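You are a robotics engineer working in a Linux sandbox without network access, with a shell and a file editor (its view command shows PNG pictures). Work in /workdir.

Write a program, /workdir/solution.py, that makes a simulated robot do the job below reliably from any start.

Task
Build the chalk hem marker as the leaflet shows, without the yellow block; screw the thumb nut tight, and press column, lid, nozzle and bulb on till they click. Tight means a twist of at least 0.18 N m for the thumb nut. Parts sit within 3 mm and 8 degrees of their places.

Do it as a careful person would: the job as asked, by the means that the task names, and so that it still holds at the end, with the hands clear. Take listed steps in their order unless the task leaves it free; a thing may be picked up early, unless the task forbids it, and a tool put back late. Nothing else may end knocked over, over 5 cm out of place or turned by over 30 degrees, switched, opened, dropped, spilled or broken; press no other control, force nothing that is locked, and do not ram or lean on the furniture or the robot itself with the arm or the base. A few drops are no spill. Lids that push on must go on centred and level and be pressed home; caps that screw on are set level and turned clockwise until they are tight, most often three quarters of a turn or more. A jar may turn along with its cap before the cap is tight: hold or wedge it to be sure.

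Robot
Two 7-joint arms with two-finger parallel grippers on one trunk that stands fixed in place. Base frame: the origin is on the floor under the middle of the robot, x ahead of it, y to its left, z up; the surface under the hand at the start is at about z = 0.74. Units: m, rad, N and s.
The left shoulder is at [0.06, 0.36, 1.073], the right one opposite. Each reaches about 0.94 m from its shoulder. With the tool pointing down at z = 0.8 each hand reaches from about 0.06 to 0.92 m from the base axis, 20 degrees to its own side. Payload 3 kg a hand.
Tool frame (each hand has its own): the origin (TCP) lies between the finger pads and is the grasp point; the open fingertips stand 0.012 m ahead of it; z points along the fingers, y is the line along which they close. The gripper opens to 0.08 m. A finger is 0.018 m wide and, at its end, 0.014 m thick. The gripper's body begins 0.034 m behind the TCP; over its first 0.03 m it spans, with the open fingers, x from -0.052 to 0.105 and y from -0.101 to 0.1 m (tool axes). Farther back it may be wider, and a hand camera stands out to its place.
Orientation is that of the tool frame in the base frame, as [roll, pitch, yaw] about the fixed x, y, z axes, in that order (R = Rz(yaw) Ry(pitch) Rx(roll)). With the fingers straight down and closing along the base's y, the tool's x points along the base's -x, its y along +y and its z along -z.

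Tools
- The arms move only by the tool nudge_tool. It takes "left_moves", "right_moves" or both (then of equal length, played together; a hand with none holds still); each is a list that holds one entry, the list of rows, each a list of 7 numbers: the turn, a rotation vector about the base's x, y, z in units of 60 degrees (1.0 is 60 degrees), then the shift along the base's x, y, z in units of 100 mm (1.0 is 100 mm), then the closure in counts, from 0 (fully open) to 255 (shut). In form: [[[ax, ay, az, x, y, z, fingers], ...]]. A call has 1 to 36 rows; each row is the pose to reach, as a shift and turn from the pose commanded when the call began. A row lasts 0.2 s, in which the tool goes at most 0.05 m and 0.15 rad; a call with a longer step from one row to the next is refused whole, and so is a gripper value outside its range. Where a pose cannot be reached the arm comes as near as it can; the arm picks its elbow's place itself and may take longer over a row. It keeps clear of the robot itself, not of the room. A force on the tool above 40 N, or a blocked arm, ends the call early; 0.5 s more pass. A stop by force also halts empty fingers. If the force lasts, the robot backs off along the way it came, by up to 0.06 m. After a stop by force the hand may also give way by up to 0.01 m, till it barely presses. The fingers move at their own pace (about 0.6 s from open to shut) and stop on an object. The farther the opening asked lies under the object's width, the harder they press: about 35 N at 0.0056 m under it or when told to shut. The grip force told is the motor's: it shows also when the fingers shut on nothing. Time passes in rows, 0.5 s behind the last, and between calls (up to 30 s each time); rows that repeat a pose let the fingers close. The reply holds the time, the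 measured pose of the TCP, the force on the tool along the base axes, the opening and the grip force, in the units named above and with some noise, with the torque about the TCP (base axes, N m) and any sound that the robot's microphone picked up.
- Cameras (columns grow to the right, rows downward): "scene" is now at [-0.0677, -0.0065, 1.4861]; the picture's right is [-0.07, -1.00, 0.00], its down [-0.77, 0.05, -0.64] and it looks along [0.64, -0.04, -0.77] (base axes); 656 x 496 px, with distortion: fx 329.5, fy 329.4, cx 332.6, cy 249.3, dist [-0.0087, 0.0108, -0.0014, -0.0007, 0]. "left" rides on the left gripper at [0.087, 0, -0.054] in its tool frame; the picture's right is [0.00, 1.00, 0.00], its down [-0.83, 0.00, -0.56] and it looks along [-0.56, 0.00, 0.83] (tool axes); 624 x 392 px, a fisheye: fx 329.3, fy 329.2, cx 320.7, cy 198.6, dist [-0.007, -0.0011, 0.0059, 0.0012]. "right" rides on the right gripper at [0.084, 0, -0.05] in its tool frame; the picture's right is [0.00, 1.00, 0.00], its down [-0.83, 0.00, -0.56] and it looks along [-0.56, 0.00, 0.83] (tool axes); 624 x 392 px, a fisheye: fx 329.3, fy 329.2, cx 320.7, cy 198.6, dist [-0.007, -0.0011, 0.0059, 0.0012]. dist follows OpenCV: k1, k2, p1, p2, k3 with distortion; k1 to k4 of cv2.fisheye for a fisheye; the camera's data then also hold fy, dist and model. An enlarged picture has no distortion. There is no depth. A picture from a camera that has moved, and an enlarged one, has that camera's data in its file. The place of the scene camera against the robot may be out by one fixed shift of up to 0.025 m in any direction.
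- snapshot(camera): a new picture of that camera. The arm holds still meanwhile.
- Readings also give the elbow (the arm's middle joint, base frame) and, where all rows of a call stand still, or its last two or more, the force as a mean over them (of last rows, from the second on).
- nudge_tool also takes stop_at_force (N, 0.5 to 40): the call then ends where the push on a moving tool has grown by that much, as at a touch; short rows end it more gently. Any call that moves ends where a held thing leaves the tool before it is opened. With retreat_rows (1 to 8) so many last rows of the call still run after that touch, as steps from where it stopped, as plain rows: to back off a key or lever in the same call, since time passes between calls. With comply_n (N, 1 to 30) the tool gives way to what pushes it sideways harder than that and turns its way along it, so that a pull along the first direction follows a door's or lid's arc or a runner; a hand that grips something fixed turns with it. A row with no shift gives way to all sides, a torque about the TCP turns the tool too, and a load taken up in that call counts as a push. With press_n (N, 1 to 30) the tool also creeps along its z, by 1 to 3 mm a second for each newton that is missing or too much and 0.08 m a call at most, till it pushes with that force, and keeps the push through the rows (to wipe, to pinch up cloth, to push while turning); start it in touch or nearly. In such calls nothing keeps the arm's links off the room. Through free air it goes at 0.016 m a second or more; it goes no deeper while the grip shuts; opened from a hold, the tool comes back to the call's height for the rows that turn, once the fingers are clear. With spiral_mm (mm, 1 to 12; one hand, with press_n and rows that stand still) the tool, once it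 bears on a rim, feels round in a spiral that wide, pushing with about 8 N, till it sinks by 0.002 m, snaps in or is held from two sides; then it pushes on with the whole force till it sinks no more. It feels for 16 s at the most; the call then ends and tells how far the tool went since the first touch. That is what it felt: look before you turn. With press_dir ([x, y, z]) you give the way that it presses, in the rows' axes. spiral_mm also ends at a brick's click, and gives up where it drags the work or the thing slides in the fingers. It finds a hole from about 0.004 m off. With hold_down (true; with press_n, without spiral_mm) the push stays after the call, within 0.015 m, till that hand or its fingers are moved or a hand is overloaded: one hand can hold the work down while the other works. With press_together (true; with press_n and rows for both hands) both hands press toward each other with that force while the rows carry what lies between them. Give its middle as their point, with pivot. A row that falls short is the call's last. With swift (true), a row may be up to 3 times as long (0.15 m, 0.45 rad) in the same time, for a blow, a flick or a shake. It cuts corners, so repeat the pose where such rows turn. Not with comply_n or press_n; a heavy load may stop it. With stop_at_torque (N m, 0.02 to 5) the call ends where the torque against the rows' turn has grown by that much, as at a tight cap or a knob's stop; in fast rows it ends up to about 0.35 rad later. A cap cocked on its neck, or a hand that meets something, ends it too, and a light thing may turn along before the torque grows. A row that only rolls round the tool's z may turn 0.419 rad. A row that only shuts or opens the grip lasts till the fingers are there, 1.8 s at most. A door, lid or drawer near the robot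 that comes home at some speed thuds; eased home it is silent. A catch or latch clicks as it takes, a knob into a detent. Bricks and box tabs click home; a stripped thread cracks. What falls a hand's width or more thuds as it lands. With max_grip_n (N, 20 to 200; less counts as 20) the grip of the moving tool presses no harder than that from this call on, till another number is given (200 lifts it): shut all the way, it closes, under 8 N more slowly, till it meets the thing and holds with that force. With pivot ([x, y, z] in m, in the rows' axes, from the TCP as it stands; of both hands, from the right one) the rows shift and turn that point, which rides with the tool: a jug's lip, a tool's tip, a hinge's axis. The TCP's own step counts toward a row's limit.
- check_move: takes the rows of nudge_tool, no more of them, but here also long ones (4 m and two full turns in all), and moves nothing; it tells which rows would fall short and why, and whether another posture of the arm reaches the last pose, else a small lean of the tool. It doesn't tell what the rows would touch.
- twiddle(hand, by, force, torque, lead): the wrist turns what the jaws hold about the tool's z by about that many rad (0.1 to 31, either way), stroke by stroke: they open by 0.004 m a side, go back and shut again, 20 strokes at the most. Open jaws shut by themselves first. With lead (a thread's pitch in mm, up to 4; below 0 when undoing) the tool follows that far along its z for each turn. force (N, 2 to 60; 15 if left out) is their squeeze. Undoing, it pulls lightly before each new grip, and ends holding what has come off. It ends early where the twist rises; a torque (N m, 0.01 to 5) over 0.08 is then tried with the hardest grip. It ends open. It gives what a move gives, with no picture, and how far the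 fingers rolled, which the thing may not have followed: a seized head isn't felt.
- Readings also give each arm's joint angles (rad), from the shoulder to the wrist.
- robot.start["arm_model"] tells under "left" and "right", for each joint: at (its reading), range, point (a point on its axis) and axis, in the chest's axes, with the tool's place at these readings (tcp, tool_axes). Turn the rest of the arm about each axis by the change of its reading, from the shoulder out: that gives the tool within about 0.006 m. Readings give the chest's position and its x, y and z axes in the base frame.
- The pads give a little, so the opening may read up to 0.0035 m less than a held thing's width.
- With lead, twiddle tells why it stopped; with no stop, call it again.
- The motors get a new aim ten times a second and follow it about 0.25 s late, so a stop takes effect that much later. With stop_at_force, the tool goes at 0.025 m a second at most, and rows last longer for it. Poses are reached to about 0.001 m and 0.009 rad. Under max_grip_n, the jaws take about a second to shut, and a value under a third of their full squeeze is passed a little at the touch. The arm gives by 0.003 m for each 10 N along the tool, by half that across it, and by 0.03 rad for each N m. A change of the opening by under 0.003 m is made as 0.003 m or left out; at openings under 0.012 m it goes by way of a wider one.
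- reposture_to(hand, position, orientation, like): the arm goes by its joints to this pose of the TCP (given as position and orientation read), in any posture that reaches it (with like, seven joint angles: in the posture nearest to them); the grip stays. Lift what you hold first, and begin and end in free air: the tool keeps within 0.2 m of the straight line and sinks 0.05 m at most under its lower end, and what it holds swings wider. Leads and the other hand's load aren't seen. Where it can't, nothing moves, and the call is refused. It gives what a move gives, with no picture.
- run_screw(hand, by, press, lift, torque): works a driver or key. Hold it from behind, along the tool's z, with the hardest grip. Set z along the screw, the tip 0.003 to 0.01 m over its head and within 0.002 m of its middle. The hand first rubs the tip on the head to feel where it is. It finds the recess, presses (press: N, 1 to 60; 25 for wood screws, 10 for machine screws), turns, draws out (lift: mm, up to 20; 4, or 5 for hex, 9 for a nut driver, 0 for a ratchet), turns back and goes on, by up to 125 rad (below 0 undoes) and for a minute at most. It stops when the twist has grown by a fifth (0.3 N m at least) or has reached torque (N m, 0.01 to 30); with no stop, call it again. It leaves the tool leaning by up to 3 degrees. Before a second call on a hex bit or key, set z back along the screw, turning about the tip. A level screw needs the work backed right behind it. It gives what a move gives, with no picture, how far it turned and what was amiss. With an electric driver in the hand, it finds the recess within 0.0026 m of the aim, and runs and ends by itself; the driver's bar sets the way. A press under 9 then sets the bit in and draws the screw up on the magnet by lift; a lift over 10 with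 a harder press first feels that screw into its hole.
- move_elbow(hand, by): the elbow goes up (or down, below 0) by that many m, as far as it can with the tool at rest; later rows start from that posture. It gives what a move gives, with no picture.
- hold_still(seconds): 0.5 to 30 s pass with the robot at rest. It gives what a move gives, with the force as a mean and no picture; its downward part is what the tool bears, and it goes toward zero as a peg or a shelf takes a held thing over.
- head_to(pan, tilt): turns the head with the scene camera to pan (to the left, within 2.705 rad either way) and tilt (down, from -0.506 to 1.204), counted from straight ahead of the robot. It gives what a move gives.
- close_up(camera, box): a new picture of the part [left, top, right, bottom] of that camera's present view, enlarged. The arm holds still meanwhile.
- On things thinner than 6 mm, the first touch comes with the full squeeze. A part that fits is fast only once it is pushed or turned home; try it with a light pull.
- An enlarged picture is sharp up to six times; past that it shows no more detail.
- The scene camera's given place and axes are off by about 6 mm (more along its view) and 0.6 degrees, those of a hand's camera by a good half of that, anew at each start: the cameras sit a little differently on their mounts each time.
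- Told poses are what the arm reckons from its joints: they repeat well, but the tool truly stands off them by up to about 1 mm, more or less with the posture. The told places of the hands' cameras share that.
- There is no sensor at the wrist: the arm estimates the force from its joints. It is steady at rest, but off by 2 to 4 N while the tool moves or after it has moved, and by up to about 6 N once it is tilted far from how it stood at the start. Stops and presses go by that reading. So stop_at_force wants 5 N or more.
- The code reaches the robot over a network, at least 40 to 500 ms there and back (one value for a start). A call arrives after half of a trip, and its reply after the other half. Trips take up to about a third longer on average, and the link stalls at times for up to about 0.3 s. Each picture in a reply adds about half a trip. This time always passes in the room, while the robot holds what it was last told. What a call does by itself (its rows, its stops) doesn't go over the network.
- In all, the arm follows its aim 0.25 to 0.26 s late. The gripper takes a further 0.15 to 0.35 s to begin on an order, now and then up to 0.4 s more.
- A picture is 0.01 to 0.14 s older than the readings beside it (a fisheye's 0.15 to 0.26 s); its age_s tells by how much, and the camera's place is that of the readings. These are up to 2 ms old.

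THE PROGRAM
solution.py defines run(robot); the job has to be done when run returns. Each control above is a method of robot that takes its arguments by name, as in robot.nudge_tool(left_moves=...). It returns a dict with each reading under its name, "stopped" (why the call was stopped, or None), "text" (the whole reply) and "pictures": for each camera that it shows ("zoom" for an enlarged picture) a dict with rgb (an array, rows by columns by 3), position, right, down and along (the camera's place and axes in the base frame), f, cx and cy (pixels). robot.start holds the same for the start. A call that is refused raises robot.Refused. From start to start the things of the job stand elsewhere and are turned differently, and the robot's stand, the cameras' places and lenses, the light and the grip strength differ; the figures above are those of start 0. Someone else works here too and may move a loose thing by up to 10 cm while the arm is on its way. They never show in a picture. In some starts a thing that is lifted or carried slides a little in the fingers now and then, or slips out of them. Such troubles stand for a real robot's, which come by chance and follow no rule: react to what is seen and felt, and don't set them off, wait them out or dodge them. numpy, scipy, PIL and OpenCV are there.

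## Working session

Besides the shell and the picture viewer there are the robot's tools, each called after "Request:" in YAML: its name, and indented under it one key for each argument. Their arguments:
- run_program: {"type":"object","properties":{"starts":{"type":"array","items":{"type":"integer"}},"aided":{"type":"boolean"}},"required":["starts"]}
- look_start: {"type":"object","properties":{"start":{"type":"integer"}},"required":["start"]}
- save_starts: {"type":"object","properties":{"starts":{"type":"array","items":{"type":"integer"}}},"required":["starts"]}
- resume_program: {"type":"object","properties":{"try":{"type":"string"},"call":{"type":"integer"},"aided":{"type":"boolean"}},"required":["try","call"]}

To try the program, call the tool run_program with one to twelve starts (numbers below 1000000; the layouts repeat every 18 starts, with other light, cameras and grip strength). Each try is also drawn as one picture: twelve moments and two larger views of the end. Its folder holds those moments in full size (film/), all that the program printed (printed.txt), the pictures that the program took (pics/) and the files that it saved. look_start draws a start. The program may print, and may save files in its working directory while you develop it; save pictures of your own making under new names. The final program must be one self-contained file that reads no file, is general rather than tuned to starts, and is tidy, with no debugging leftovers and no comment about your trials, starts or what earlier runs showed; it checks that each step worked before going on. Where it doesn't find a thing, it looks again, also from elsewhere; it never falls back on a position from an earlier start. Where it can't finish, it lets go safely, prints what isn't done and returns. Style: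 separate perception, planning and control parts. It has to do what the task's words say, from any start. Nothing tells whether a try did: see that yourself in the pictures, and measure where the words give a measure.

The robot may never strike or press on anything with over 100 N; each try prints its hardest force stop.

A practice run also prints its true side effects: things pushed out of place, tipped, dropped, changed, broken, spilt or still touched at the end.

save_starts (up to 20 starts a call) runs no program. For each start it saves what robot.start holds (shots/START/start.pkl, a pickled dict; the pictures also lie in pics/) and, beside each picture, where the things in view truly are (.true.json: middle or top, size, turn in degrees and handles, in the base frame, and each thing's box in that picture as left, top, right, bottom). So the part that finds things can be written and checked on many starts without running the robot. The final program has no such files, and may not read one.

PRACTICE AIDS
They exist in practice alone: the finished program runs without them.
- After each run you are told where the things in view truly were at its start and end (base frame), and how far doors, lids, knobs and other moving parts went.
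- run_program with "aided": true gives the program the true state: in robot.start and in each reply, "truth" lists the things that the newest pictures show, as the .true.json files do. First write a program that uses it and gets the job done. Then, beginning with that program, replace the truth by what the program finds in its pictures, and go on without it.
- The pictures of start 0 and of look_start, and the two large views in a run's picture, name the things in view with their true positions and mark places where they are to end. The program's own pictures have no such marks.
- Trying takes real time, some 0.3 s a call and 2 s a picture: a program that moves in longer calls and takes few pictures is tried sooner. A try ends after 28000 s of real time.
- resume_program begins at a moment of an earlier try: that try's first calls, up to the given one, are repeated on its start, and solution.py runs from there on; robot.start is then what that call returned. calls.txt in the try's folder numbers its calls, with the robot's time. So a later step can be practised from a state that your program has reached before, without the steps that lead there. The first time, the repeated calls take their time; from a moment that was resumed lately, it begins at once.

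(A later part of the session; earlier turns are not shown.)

View /workdir/runs/002_start0/pics/001_zoom.png

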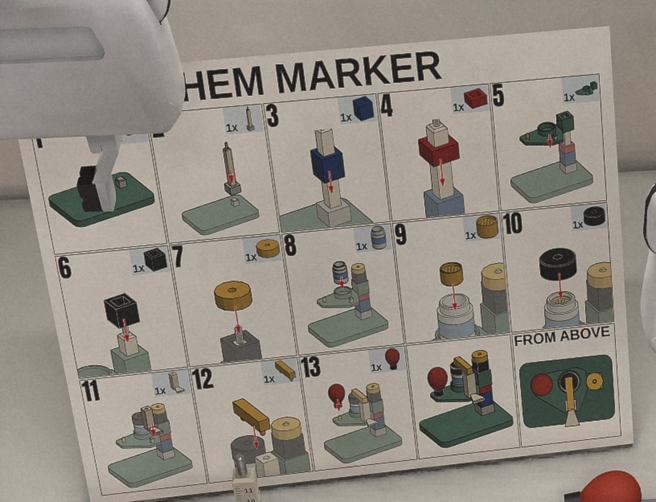

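View /workdir/runs/002_start0/pics/002_zoom.png

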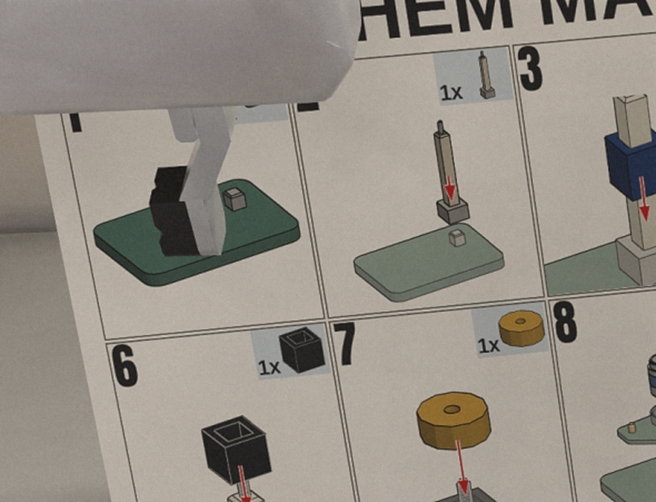

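View /workdir/runs/002_start0/pics/007_zoom.png

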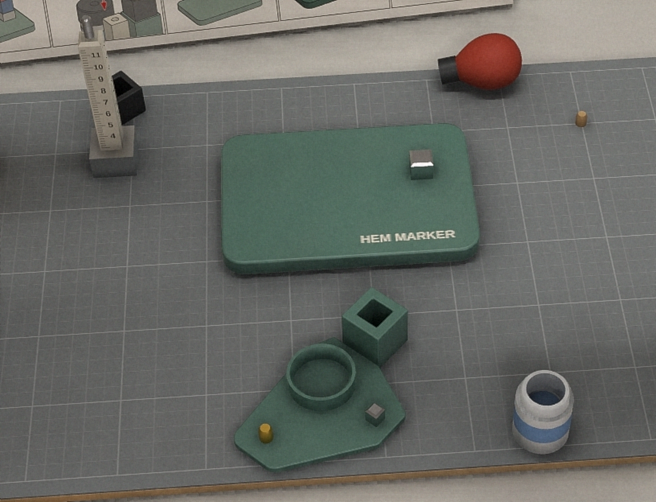

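View /workdir/runs/002_start0/film.png

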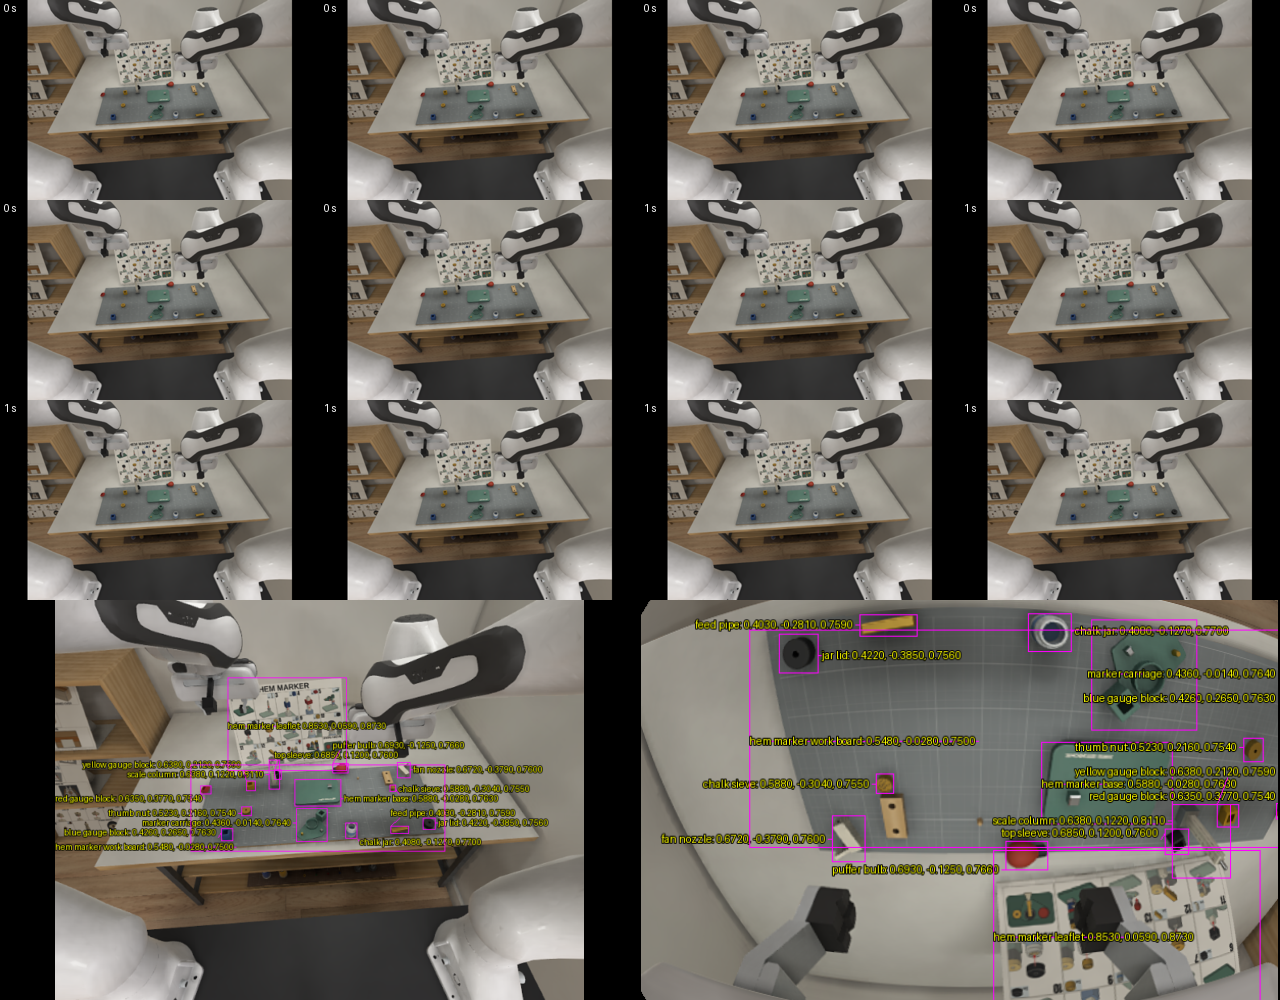

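View /workdir/runs/002_start0/pics/006_zoom.png

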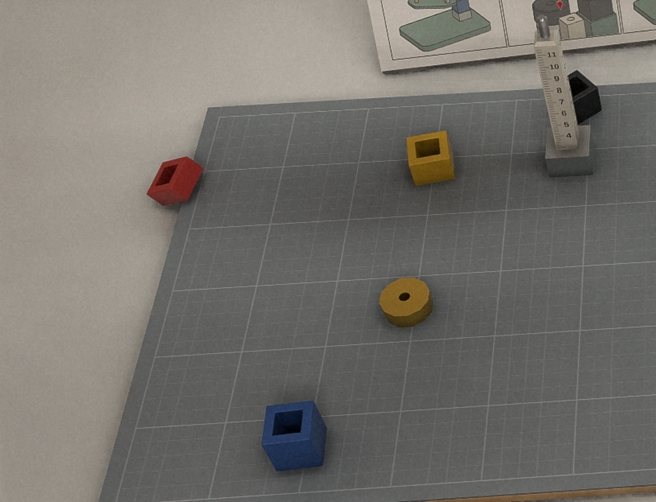

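View /workdir/runs/002_start0/pics/008_zoom.png

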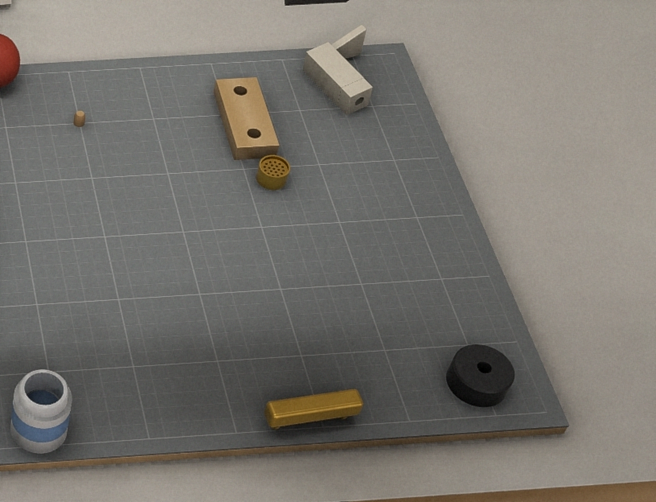

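```bash
cd /workdir; ls shots/0 shots/0/pics; cat shots/0/pics/000_scene.true.json | head -c 1500; echo; python3 - <<'EOF'
import json,collections
D=collections.defaultdict(dict)
for s in range(18):
    for cam in ('scene','left','right'):
        t=json.load(open(f'shots/{s}/pics/000_{cam}.true.json'))
        if isinstance(t,dict): t=t.get('things',t)
        for o in t: D[o['name']][s]=o
for n in D:
    print(n)
    print('  '+' | '.join(f"{s}: {o['centre'][0]:.3f} {o['centre'][1]:.3f} {o['centre'][2]:.3f} y{o['yaw']:.0f} t{o['tilt']}" for s,o in sorted(D[n].items())))
    print('  sizes',{tuple(o['size']) for o in D[n].values()})
EOF
```

```text
shots/0:
pics
start.pkl

shots/0/pics:
000_left.json
000_left.png
000_left.true.json
000_right.json
000_right.png
000_right.true.json
000_scene.json
000_scene.png
000_scene.true.json
{"time_s": 0.0, "things": [{"name": "hem marker base", "centre": [0.588, -0.028, 0.763], "size": [0.16, 0.11, 0.028], "yaw": -90.0, "tilt": 0, "foot_top_z": [0.749, 0.777], "box": [297, 222, 354, 255]}, {"name": "blue gauge block", "centre": [0.426, 0.265, 0.763], "size": [0.026, 0.026, 0.028], "yaw": -176.0, "tilt": 0, "foot_top_z": [0.749, 0.777], "box": [206, 283, 220, 298]}, {"name": "red gauge block", "centre": [0.635, 0.377, 0.754], "size": [0.026, 0.026, 0.014], "yaw": -15.0, "tilt": 29, "foot_top_z": [0.74, 0.768], "box": [181, 229, 193, 240]}, {"name": "marker carriage", "centre": [0.436, -0.014, 0.764], "size": [0.12, 0.075, 0.03], "yaw": -43.0, "tilt": 0, "foot_top_z": [0.749, 0.779], "box": [299, 258, 337, 299]}, {"name": "top sleeve", "centre": [0.685, 0.12, 0.76], "size": [0.024, 0.024, 0.022], "yaw": -51.0, "tilt": 0, "foot_top_z": [0.749, 0.771], "box": [272, 210, 280, 222]}, {"name": "chalk jar", "centre": [0.408, -0.127, 0.77],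 "size": [0.032, 0.032, 0.042], "yaw": -161.0, "tilt": 0, "foot_top_z": [0.749, 0.791], "box": [360, 276, 374, 295]}, {"name": "chalk sieve", "centre": [0.588, -0.304, 0.755], "size": [0.02, 0.02, 0.013], "yaw": -50.0, "tilt": 0, "foot_top_z": [0.749, 0.762], "box": [415, 229, 422, 237]}, {"name": "feed pipe", "centre": [0.403, -0.281, 0.759], "size": [0.012, 0.054, 0.02], "yaw": 5.0, "tilt": 0, "foot_top_z": [0.749, 0.769], "box": [416, 280, 438, 289]}, {"name": "scale column", "centre": [0.638, 0.122, 0.811], "size": [0.028, 0.028, 0
hem marker base
  0: 0.588 -0.028 0.763 y-90 t0 | 1: 0.682 0.056 0.763 y-91 t0 | 2: 0.636 -0.081 0.763 y-89 t0 | 3: 0.533 0.010 0.763 y-90 t0 | 4: 0.583 -0.050 0.763 y-91 t0 | 5: 0.735 0.060 0.763 y-90 t0 | 6: 0.676 -0.076 0.763 y-23 t0 | 7: 0.563 0.028 0.763 y33 t0 | 8: 0.621 0.062 0.763 y103 t0 | 9: 0.585 -0.040 0.763 y-90 t0 | 10: 0.682 0.047 0.763 y-90 t0 | 11: 0.585 0.010 0.763 y-90 t0 | 12: 0.537 -0.036 0.763 y-88 t0 | 13: 0.690 0.117 0.763 y-88 t0 | 14: 0.537 -0.012 0.763 y-90 t0 | 15: 0.540 -0.048 0.763 y-88 t0 | 16: 0.729 -0.052 0.763 y-90 t0 | 17: 0.585 -0.040 0.763 y-90 t0
  sizes {(0.16, 0.11, 0.028)}
blue gauge block
  0: 0.426 0.265 0.763 y-176 t0 | 1: 0.468 0.281 0.758 y67 t23 | 2: 0.678 0.329 0.760 y32 t24 | 3: 0.416 0.260 0.763 y-3 t0 | 4: 0.674 0.311 0.763 y129 t0 | 5: 0.572 0.281 0.763 y-38 t0 | 6: 0.533 0.297 0.763 y23 t0 | 7: 0.733 0.172 0.763 y-42 t0 | 8: 0.501 0.322 0.763 y-2 t0 | 9: 0.529 0.263 0.763 y-15 t0 | 10: 0.633 0.404 0.763 y19 t0 | 11: 0.694 0.239 0.763 y-121 t0 | 12: 0.357 0.218 0.763 y162 t0 | 13: 0.724 0.478 0.763 y79 t0 | 14: 0.547 0.277 0.763 y144 t0 | 15: 0.478 0.262 0.763 y135 t0 | 16: 0.834 0.183 0.763 y-124 t0 | 17: 0.551 0.276 0.763 y-9 t0
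  sizes {(0.026, 0.026, 0.028)}
red gauge block
  0: 0.635 0.377 0.754 y-15 t29 | 1: 0.655 0.438 0.756 y74 t0 | 2: 0.467 0.247 0.756 y-9 t0 | 3: 0.637 0.242 0.756 y-152 t0 | 4: 0.565 0.168 0.756 y99 t0 | 5: 0.794 0.410 0.756 y-148 t0 | 6: 0.545 0.346 0.756 y-140 t0 | 7: 0.671 0.244 0.756 y-44 t0 | 8: 0.737 0.478 0.756 y61 t0 | 9: 0.715 0.197 0.753 y158 t21 | 10: 0.721 0.410 0.756 y12 t0 | 11: 0.410 0.296 0.756 y-44 t0 | 12: 0.430 0.209 0.756 y-98 t0 | 13: 0.508 0.385 0.756 y-61 t0 | 14: 0.479 0.329 0.756 y-178 t0 | 15: 0.320 0.222 0.752 y-176 t25 | 16: 0.640 0.241 0.756 y128 t0 | 17: 0.555 0.231 0.756 y-102 t0
  sizes {(0.026, 0.026, 0.014)}
marker carriage
  0: 0.436 -0.014 0.764 y-43 t0 | 1: 0.519 0.048 0.764 y165 t0 | 2: 0.527 -0.257 0.764 y87 t0 | 3: 0.374 0.009 0.764 y-14 t0 | 4: 0.419 -0.070 0.764 y157 t0 | 5: 0.581 0.148 0.764 y-87 t0 | 6: 0.493 0.044 0.764 y-89 t0 | 7: 0.500 -0.190 0.764 y1 t0 | 8: 0.499 0.116 0.764 y-90 t0 | 9: 0.692 -0.036 0.764 y-88 t0 | 10: 0.519 0.052 0.764 y-136 t0 | 11: 0.425 0.023 0.764 y-130 t0 | 12: 0.406 0.110 0.764 y177 t0 | 13: 0.554 0.107 0.764 y-164 t0 | 14: 0.349 0.034 0.764 y80 t0 | 15: 0.374 -0.037 0.764 y-14 t0 | 16: 0.593 -0.100 0.764 y71 t0 | 17: 0.445 -0.083 0.764 y-113 t0
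  sizes {(0.12, 0.075, 0.03)}
top sleeve
  0: 0.685 0.120 0.760 y-51 t0 | 1: 0.531 0.240 0.760 y8 t0 | 2: 0.456 0.035 0.760 y172 t0 | 3: 0.334 0.127 0.760 y-58 t0 | 4: 0.394 0.065 0.760 y-103 t0 | 5: 0.829 0.120 0.760 y20 t0 | 6: 0.555 0.160 0.760 y-102 t0 | 7: 0.751 0.007 0.760 y163 t0 | 8: 0.438 0.276 0.760 y136 t0 | 9: 0.388 0.094 0.760 y-159 t0 | 10: 0.643 -0.072 0.760 y-19 t0 | 11: 0.396 -0.080 0.760 y-150 t0 | 12: 0.568 0.161 0.760 y-64 t0 | 13: 0.535 0.200 0.760 y16 t0 | 14: 0.635 0.075 0.760 y-82 t0 | 15: 0.326 0.053 0.757 y138 t23 | 16: 0.577 0.113 0.760 y-44 t0 | 17: 0.442 0.129 0.760 y-36 t0
  sizes {(0.024, 0.024, 0.022)}
chalk jar
  0: 0.408 -0.127 0.770 y-161 t0 | 1: 0.568 -0.109 0.770 y-18 t0 | 2: 0.443 -0.179 0.770 y-24 t0 | 3: 0.565 -0.176 0.770 y137 t0 | 4: 0.530 -0.166 0.770 y-122 t0 | 5: 0.545 -0.084 0.770 y-156 t0 | 6: 0.467 -0.193 0.765 y-116 t20 | 7: 0.614 -0.210 0.770 y100 t0 | 8: 0.773 0.100 0.765 y-174 t20 | 9: 0.669 -0.166 0.770 y-35 t0 | 10: 0.490 0.159 0.770 y-165 t0 | 11: 0.393 -0.173 0.770 y-148 t0 | 12: 0.356 -0.090 0.770 y-13 t0 | 13: 0.800 0.050 0.770 y42 t0 | 14: 0.348 -0.135 0.770 y-32 t0 | 15: 0.413 0.079 0.770 y-24 t0 | 16: 0.533 -0.219 0.770 y162 t0 | 17: 0.741 -0.200 0.756 y91 t90
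  sizes {(0.032, 0.032, 0.042)}
chalk sieve
  0: 0.588 -0.304 0.755 y-50 t0 | 1: 0.719 -0.154 0.755 y-79 t0 | 2: 0.610 -0.406 0.755 y23 t0 | 3: 0.653 -0.229 0.755 y88 t0 | 4: 0.589 -0.368 0.755 y57 t0 | 5: 0.658 -0.268 0.755 y115 t0 | 6: 0.824 -0.246 0.746 y-27 t0 | 7: 0.745 -0.355 0.755 y114 t0 | 8: 0.562 -0.217 0.755 y131 t0 | 9: 0.560 -0.432 0.755 y98 t0 | 10: 0.673 -0.261 0.755 y-10 t0 | 11: 0.469 -0.283 0.755 y-42 t0 | 12: 0.477 -0.243 0.755 y72 t0 | 13: 0.518 -0.222 0.755 y58 t0 | 14: 0.459 -0.429 0.750 y2 t90 | 15: 0.495 -0.421 0.755 y137 t0 | 16: 0.573 -0.334 0.755 y-137 t0 | 17: 0.669 -0.386 0.755 y107 t0
  sizes {(0.02, 0.02, 0.013)}
feed pipe
  0: 0.403 -0.281 0.759 y5 t0 | 1: 0.730 -0.270 0.759 y29 t0 | 2: 0.500 -0.382 0.759 y3 t0 | 3: 0.470 -0.350 0.759 y88 t0 | 4: 0.508 -0.348 0.759 y-8 t0 | 5: 0.860 -0.175 0.755 y165 t13 | 6: 0.514 -0.336 0.759 y125 t0 | 7: 0.462 -0.262 0.755 y98 t14 | 8: 0.621 -0.183 0.759 y-169 t0 | 9: 0.629 -0.376 0.759 y28 t0 | 10: 0.504 -0.214 0.759 y-66 t0 | 11: 0.520 -0.383 0.755 y151 t14 | 12: 0.355 -0.283 0.759 y-174 t0 | 13: 0.802 -0.123 0.759 y-171 t0 | 14: 0.379 -0.353 0.759 y-64 t0 | 15: 0.588 -0.367 0.759 y87 t0 | 16: 0.688 -0.270 0.759 y-175 t0 | 17: 0.573 -0.258 0.759 y-171 t0
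  sizes {(0.012, 0.054, 0.02)}
scale column
  0: 0.638 0.122 0.811 y-90 t0 | 1: 0.735 0.204 0.811 y-91 t0 | 2: 0.684 0.070 0.811 y-89 t0 | 3: 0.583 0.161 0.811 y-90 t0 | 4: 0.637 0.099 0.811 y-91 t0 | 5: 0.785 0.210 0.811 y-90 t0 | 6: 0.735 0.110 0.811 y-90 t0 | 7: 0.687 0.106 0.811 y-87 t0 | 8: 0.685 0.260 0.811 y-90 t0 | 9: 0.635 0.110 0.811 y-90 t0 | 10: 0.732 0.197 0.811 y-90 t0 | 11: 0.635 0.160 0.811 y-90 t0 | 12: 0.582 0.116 0.811 y-88 t0 | 13: 0.736 0.268 0.811 y-88 t0 | 14: 0.587 0.138 0.811 y-90 t0 | 15: 0.585 0.103 0.811 y-88 t0 | 16: 0.780 0.098 0.811 y-90 t0 | 17: 0.635 0.110 0.811 y-90 t0
  sizes {(0.028, 0.028, 0.125)}
thumb nut
  0: 0.523 0.216 0.754 y164 t0 | 1: 0.513 0.419 0.754 y20 t0 | 2: 0.589 0.267 0.754 y96 t0 | 3: 0.327 0.241 0.752 y-46 t31 | 4: 0.713 0.194 0.753 y40 t32 | 5: 0.761 0.357 0.754 y140 t0 | 6: 0.760 0.337 0.754 y107 t0 | 7: 0.592 0.222 0.754 y83 t0 | 8: 0.482 0.407 0.754 y46 t0 | 9: 0.412 0.215 0.754 y-82 t0 | 10: 0.538 0.333 0.754 y75 t0 | 11: 0.564 0.237 0.754 y-19 t0 | 12: 0.549 0.289 0.754 y107 t0 | 13: 0.590 0.324 0.754 y-147 t0 | 14: 0.447 0.196 0.754 y-178 t0 | 15: 0.606 0.258 0.754 y143 t0 | 16: 0.537 0.244 0.754 y7 t0 | 17: 0.443 0.181 0.754 y-47 t0
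  sizes {(0.03, 0.03, 0.011)}
jar lid
  0: 0.422 -0.385 0.756 y82 t0 | 1: 0.568 -0.231 0.756 y179 t0 | 2: 0.595 -0.462 0.756 y11 t0 | 3: 0.678 -0.283 0.747 y-127 t0 | 4: 0.433 -0.424 0.756 y-71 t0 | 5: 0.737 -0.327 0.756 y14 t0 | 6: 0.620 -0.307 0.756 y39 t0 | 7: 0.501 -0.382 0.756 y-25 t0 | 8: 0.557 -0.277 0.756 y113 t0 | 9: 0.450 -0.365 0.756 y28 t0 | 10: 0.799 -0.195 0.756 y36 t0 | 11: 0.622 -0.372 0.756 y-145 t0 | 12: 0.383 -0.371 0.756 y1 t0 | 13: 0.751 -0.202 0.756 y-165 t0 | 14: 0.425 -0.263 0.756 y-166 t0 | 15: 0.516 -0.290 0.756 y162 t0 | 16: 0.702 -0.368 0.756 y-82 t0 | 17: 0.530 -0.311 0.756 y-77 t0
  sizes {(0.034, 0.034, 0.015)}
fan nozzle
  0: 0.672 -0.379 0.760 y112 t90 | 1: 0.524 -0.280 0.760 y-173 t90 | 2: 0.732 -0.329 0.760 y106 t90 | 3: 0.367 -0.322 0.760 y90 t90 | 4: 0.503 -0.426 0.760 y-158 t90 | 5: 0.659 -0.170 0.760 y-74 t90 | 6: 0.587 -0.447 0.758 y-78 t90 | 7: 0.626 -0.353 0.760 y73 t90 | 8: 0.503 -0.230 0.760 y-21 t90 | 9: 0.563 -0.313 0.760 y-2 t90 | 10: 0.723 -0.295 0.760 y168 t90 | 11: 0.534 -0.253 0.760 y-84 t90 | 12: 0.597 -0.368 0.760 y-176 t90 | 13: 0.600 -0.173 0.760 y133 t90 | 14: 0.661 -0.298 0.758 y0 t76 | 15: 0.413 -0.301 0.760 y93 t90 | 16: 0.775 -0.425 0.760 y72 t90 | 17: 0.558 -0.407 0.760 y13 t90
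  sizes {(0.026, 0.045, 0.049)}
puffer bulb
  0: 0.693 -0.125 0.766 y142 t78 | 1: 0.781 -0.100 0.766 y-110 t78 | 2: 0.489 -0.055 0.766 y-154 t78 | 3: 0.634 -0.175 0.766 y-76 t78 | 4: 0.698 0.120 0.766 y-91 t78 | 5: 0.846 -0.073 0.766 y102 t78 | 6: 0.859 -0.225 0.757 y180 t78 | 7: 0.746 0.110 0.766 y-38 t78 | 8: 0.771 -0.010 0.759 y69 t89 | 9: 0.446 -0.029 0.766 y-5 t78 | 10: 0.861 0.067 0.757 y116 t73 | 11: 0.777 -0.002 0.757 y-118 t75 | 12: 0.625 -0.120 0.766 y129 t78 | 13: 0.609 -0.061 0.766 y-105 t78 | 14: 0.466 -0.132 0.766 y176 t78 | 15: 0.377 -0.169 0.766 y-152 t78 | 16: 0.827 -0.166 0.766 y70 t78 | 17: 0.688 0.063 0.766 y-163 t78
  sizes {(0.038, 0.038, 0.056)}
yellow gauge block
  0: 0.638 0.212 0.759 y-80 t0 | 1: 0.737 0.294 0.759 y-81 t0 | 2: 0.683 0.160 0.759 y-79 t0 | 3: 0.582 0.251 0.759 y-80 t0 | 4: 0.638 0.189 0.759 y-81 t0 | 5: 0.785 0.300 0.759 y-80 t0 | 6: 0.735 0.200 0.759 y-80 t0 | 7: 0.682 0.196 0.759 y-77 t0 | 8: 0.685 0.350 0.759 y-80 t0 | 9: 0.635 0.200 0.759 y-80 t0 | 10: 0.732 0.287 0.759 y-80 t0 | 11: 0.635 0.250 0.759 y-80 t0 | 12: 0.579 0.206 0.759 y-78 t0 | 13: 0.734 0.358 0.759 y-78 t0 | 14: 0.586 0.228 0.759 y-80 t0 | 15: 0.582 0.193 0.759 y-78 t0 | 16: 0.780 0.188 0.759 y-80 t0 | 17: 0.635 0.200 0.759 y-80 t0
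  sizes {(0.026, 0.026, 0.02)}
hem marker work board
  0: 0.548 -0.028 0.750 y-90 t0 | 1: 0.642 0.056 0.750 y-91 t0 | 2: 0.596 -0.081 0.750 y-89 t0 | 3: 0.493 0.010 0.750 y-90 t0 | 4: 0.543 -0.050 0.750 y-91 t0 | 5: 0.695 0.060 0.750 y-90 t0 | 6: 0.645 -0.040 0.750 y-90 t0 | 7: 0.605 -0.049 0.750 y-87 t0 | 8: 0.595 0.110 0.750 y-90 t0 | 9: 0.545 -0.040 0.750 y-90 t0 | 10: 0.642 0.047 0.750 y-90 t0 | 11: 0.545 0.010 0.750 y-90 t0 | 12: 0.497 -0.037 0.750 y-88 t0 | 13: 0.650 0.116 0.750 y-88 t0 | 14: 0.497 -0.013 0.750 y-90 t0 | 15: 0.500 -0.050 0.750 y-88 t0 | 16: 0.689 -0.052 0.750 y-90 t0 | 17: 0.545 -0.040 0.750 y-90 t0
  sizes {(0.8, 0.32, 0.021)}
hem marker leaflet
  0: 0.853 0.059 0.873 y-85 t0 | 3: 0.828 0.026 0.873 y-78 t0 | 7: 0.931 -0.153 0.873 y-88 t0 | 9: 0.862 0.015 0.873 y-87 t0 | 11: 0.896 -0.014 0.873 y-99 t0 | 12: 0.812 0.065 0.873 y-94 t0 | 14: 0.850 -0.082 0.873 y-82 t0 | 15: 0.849 -0.098 0.873 y-105 t0 | 17: 0.897 0.022 0.873 y-86 t0
  sizes {(0.42, 0.193, 0.265)}
```

```bash
cd /workdir; mkdir -p dev; python3 - <<'EOF'
from PIL import Image, ImageDraw
import pickle
for k in range(3):
    M=Image.new('RGB',(1640,1500))
    for i in range(6):
        s=k*6+i
        d=pickle.load(open(f'shots/{s}/start.pkl','rb'))
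        im=Image.fromarray(d['pictures']['scene']['rgb']).crop((120,80,530,330)).resize((820,500),Image.LANCZOS)
        ImageDraw.Draw(im).text((5,5),str(s),fill=(255,255,0))
        M.paste(im,((i%2)*820,(i//2)*500))
        print(s,d['left_position'],d['left_orientation'],d['right_position'],d['right_orientation'],d['head pan, tilt'],d['pictures']['scene']['position'],d['chest position'])
    M.save(f'dev/m{k}.png')
print({k:(v if k!='rgb' else v.shape) for k,v in d['pictures']['left'].items()})
EOF
```

```text
0 [0.6113, 0.2078, 1.0845] [-3.142, 0.0, 3.141] [0.4749, -0.2066, 1.0364] [-3.142, -0.003, 3.141] [-0.066, 0.876] [-0.0677 -0.0065  1.4861] [-0.0, -0.0001, 1.073]
1 [0.5616, 0.2437, 1.0731] [-3.142, 0.0, -3.141] [0.5567, -0.2305, 1.0063] [-3.142, 0.0, 3.141] [0.141, 0.824] [-0.0645  0.0141  1.4914] [0.0, 0.0001, 1.0727]
2 [0.5502, 0.1724, 1.0969] [-3.141, 0.0, -3.142] [0.4751, -0.3081, 1.0216] [3.141, 0.0, -3.14] [-0.044, 0.834] [-0.0643 -0.0043  1.4903] [-0.0, 0.0, 1.0732]
3 [0.5428, 0.2366, 0.99] [3.141, 0.0, -3.14] [0.54, -0.1965, 1.0362] [-3.141, -0.002, 3.141] [-0.089, 0.944] [-0.0733 -0.0081  1.4797] [-0.0001, 0.0, 1.0731]
4 [0.4783, 0.2064, 0.9949] [3.141, 0.0, 3.141] [0.6016, -0.3289, 1.0573] [-3.141, 0.002, -3.14] [-0.115, 0.876] [-0.0681 -0.0111  1.4861] [0.0001, 0.0, 1.073]
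5 [0.4996, 0.2998, 1.0854] [-3.142, 0.0, 3.142] [0.5021, -0.1701, 1.0324] [3.142, -0.002, -3.141] [0.033, 0.771] [-0.0599  0.0033  1.4967] [0.0001, 0.0, 1.0729]
6 [0.5854, 0.1513, 1.0909] [-3.14, 0.0, -3.14] [0.5682, -0.2605, 1.0478] [-3.142, 0.0, -3.14] [-0.04, 0.81] [-0.0627 -0.004   1.4927] [0.0001, 0.0, 1.073]
7 [0.5593, 0.2702, 1.0092] [-3.142, 0.0, -3.142] [0.5532, -0.2312, 1.0535] [3.138, 0.0, -3.138] [-0.101, 0.826] [-0.0641 -0.0103  1.4911] [0.0002, 0.0001, 1.073]
8 [0.4353, 0.2964, 1.0925] [3.141, 0.0, -3.141] [0.5602, -0.1907, 1.0798] [-3.14, 0.0, 3.142] [0.073, 0.826] [-0.064   0.0073  1.491 ] [0.0001, -0.0001, 1.073]
9 [0.5711, 0.1996, 1.0624] [3.141, 0.002, -3.141] [0.5096, -0.2705, 1.0385] [-3.14, 0.002, -3.138] [-0.061, 0.873] [-0.0673 -0.0059  1.4866] [0.0, -0.0001, 1.0731]
10 [0.5031, 0.3, 1.0402] [3.14, 0.002, -3.14] [0.4941, -0.1911, 1.0421] [-3.141, 0.0, -3.142] [0.077, 0.801] [-0.0623  0.0077  1.4936] [0.0002, 0.0001, 1.0729]
11 [0.5796, 0.2749, 1.0752] [3.141, 0.0, 3.142] [0.5234, -0.1943, 0.9902] [-3.142, 0.0, -3.14] [-0.075, 0.869] [-0.0672 -0.0072  1.4867] [0.0, -0.0, 1.073]
12 [0.5668, 0.227, 1.0443] [3.14, 0.0, 3.14] [0.5489, -0.1885, 0.991] [3.141, 0.0, 3.141] [-0.164, 0.937] [-0.0735 -0.015   1.4804] [-0.0001, -0.0, 1.0728]
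13 [0.513, 0.2559, 0.9978] [3.141, 0.0, 3.142] [0.6501, -0.2449, 1.0313] [3.142, -0.002, -3.14] [0.094, 0.78] [-0.061   0.0098  1.4959] [0.0, 0.0, 1.0729]
14 [0.6236, 0.1229, 0.9909] [-3.136, 0.002, 3.136] [0.5416, -0.3184, 1.0097] [3.142, 0.0, 3.141] [-0.058, 0.916] [-0.0707 -0.0053  1.4824] [-0.0001, 0.0, 1.0732]
15 [0.6457, 0.1472, 1.0876] [-3.141, 0.0, -3.14] [0.5423, -0.4007, 0.9992] [-3.14, 0.0, -3.136] [-0.089, 0.93] [-0.0721 -0.0082  1.481 ] [-0.0001, 0.0001, 1.0729]
16 [0.4904, 0.1984, 1.0128] [3.14, -0.002, 3.138] [0.4643, -0.2778, 0.9954] [3.142, 0.0, -3.141] [-0.105, 0.815] [-0.0634 -0.0107  1.4923] [0.0, -0.0001, 1.073]
17 [0.5044, 0.1236, 1.0032] [3.142, 0.0, -3.14] [0.4547, -0.2564, 1.0708] [3.138, -0.002, 3.141] [-0.059, 0.86] [-0.0665 -0.0059  1.4876] [0.0001, -0.0001, 1.073]
{'position': array([0.4172, 0.1239, 1.0565]), 'right': array([-1.6e-03,  1.0e+00,  5.0e-04]), 'down': array([0.8265, 0.0011, 0.5629]), 'along': array([ 0.5629,  0.0013, -0.8265]), 'f': 329.3, 'cx': 320.7, 'cy': 198.6, 'fy': 329.2, 'dist': array([-0.007 , -0.0011,  0.0059,  0.0012]), 'model': 'fisheye', 'age_s': 0.256, 'rgb': (392, 624, 3)}
```

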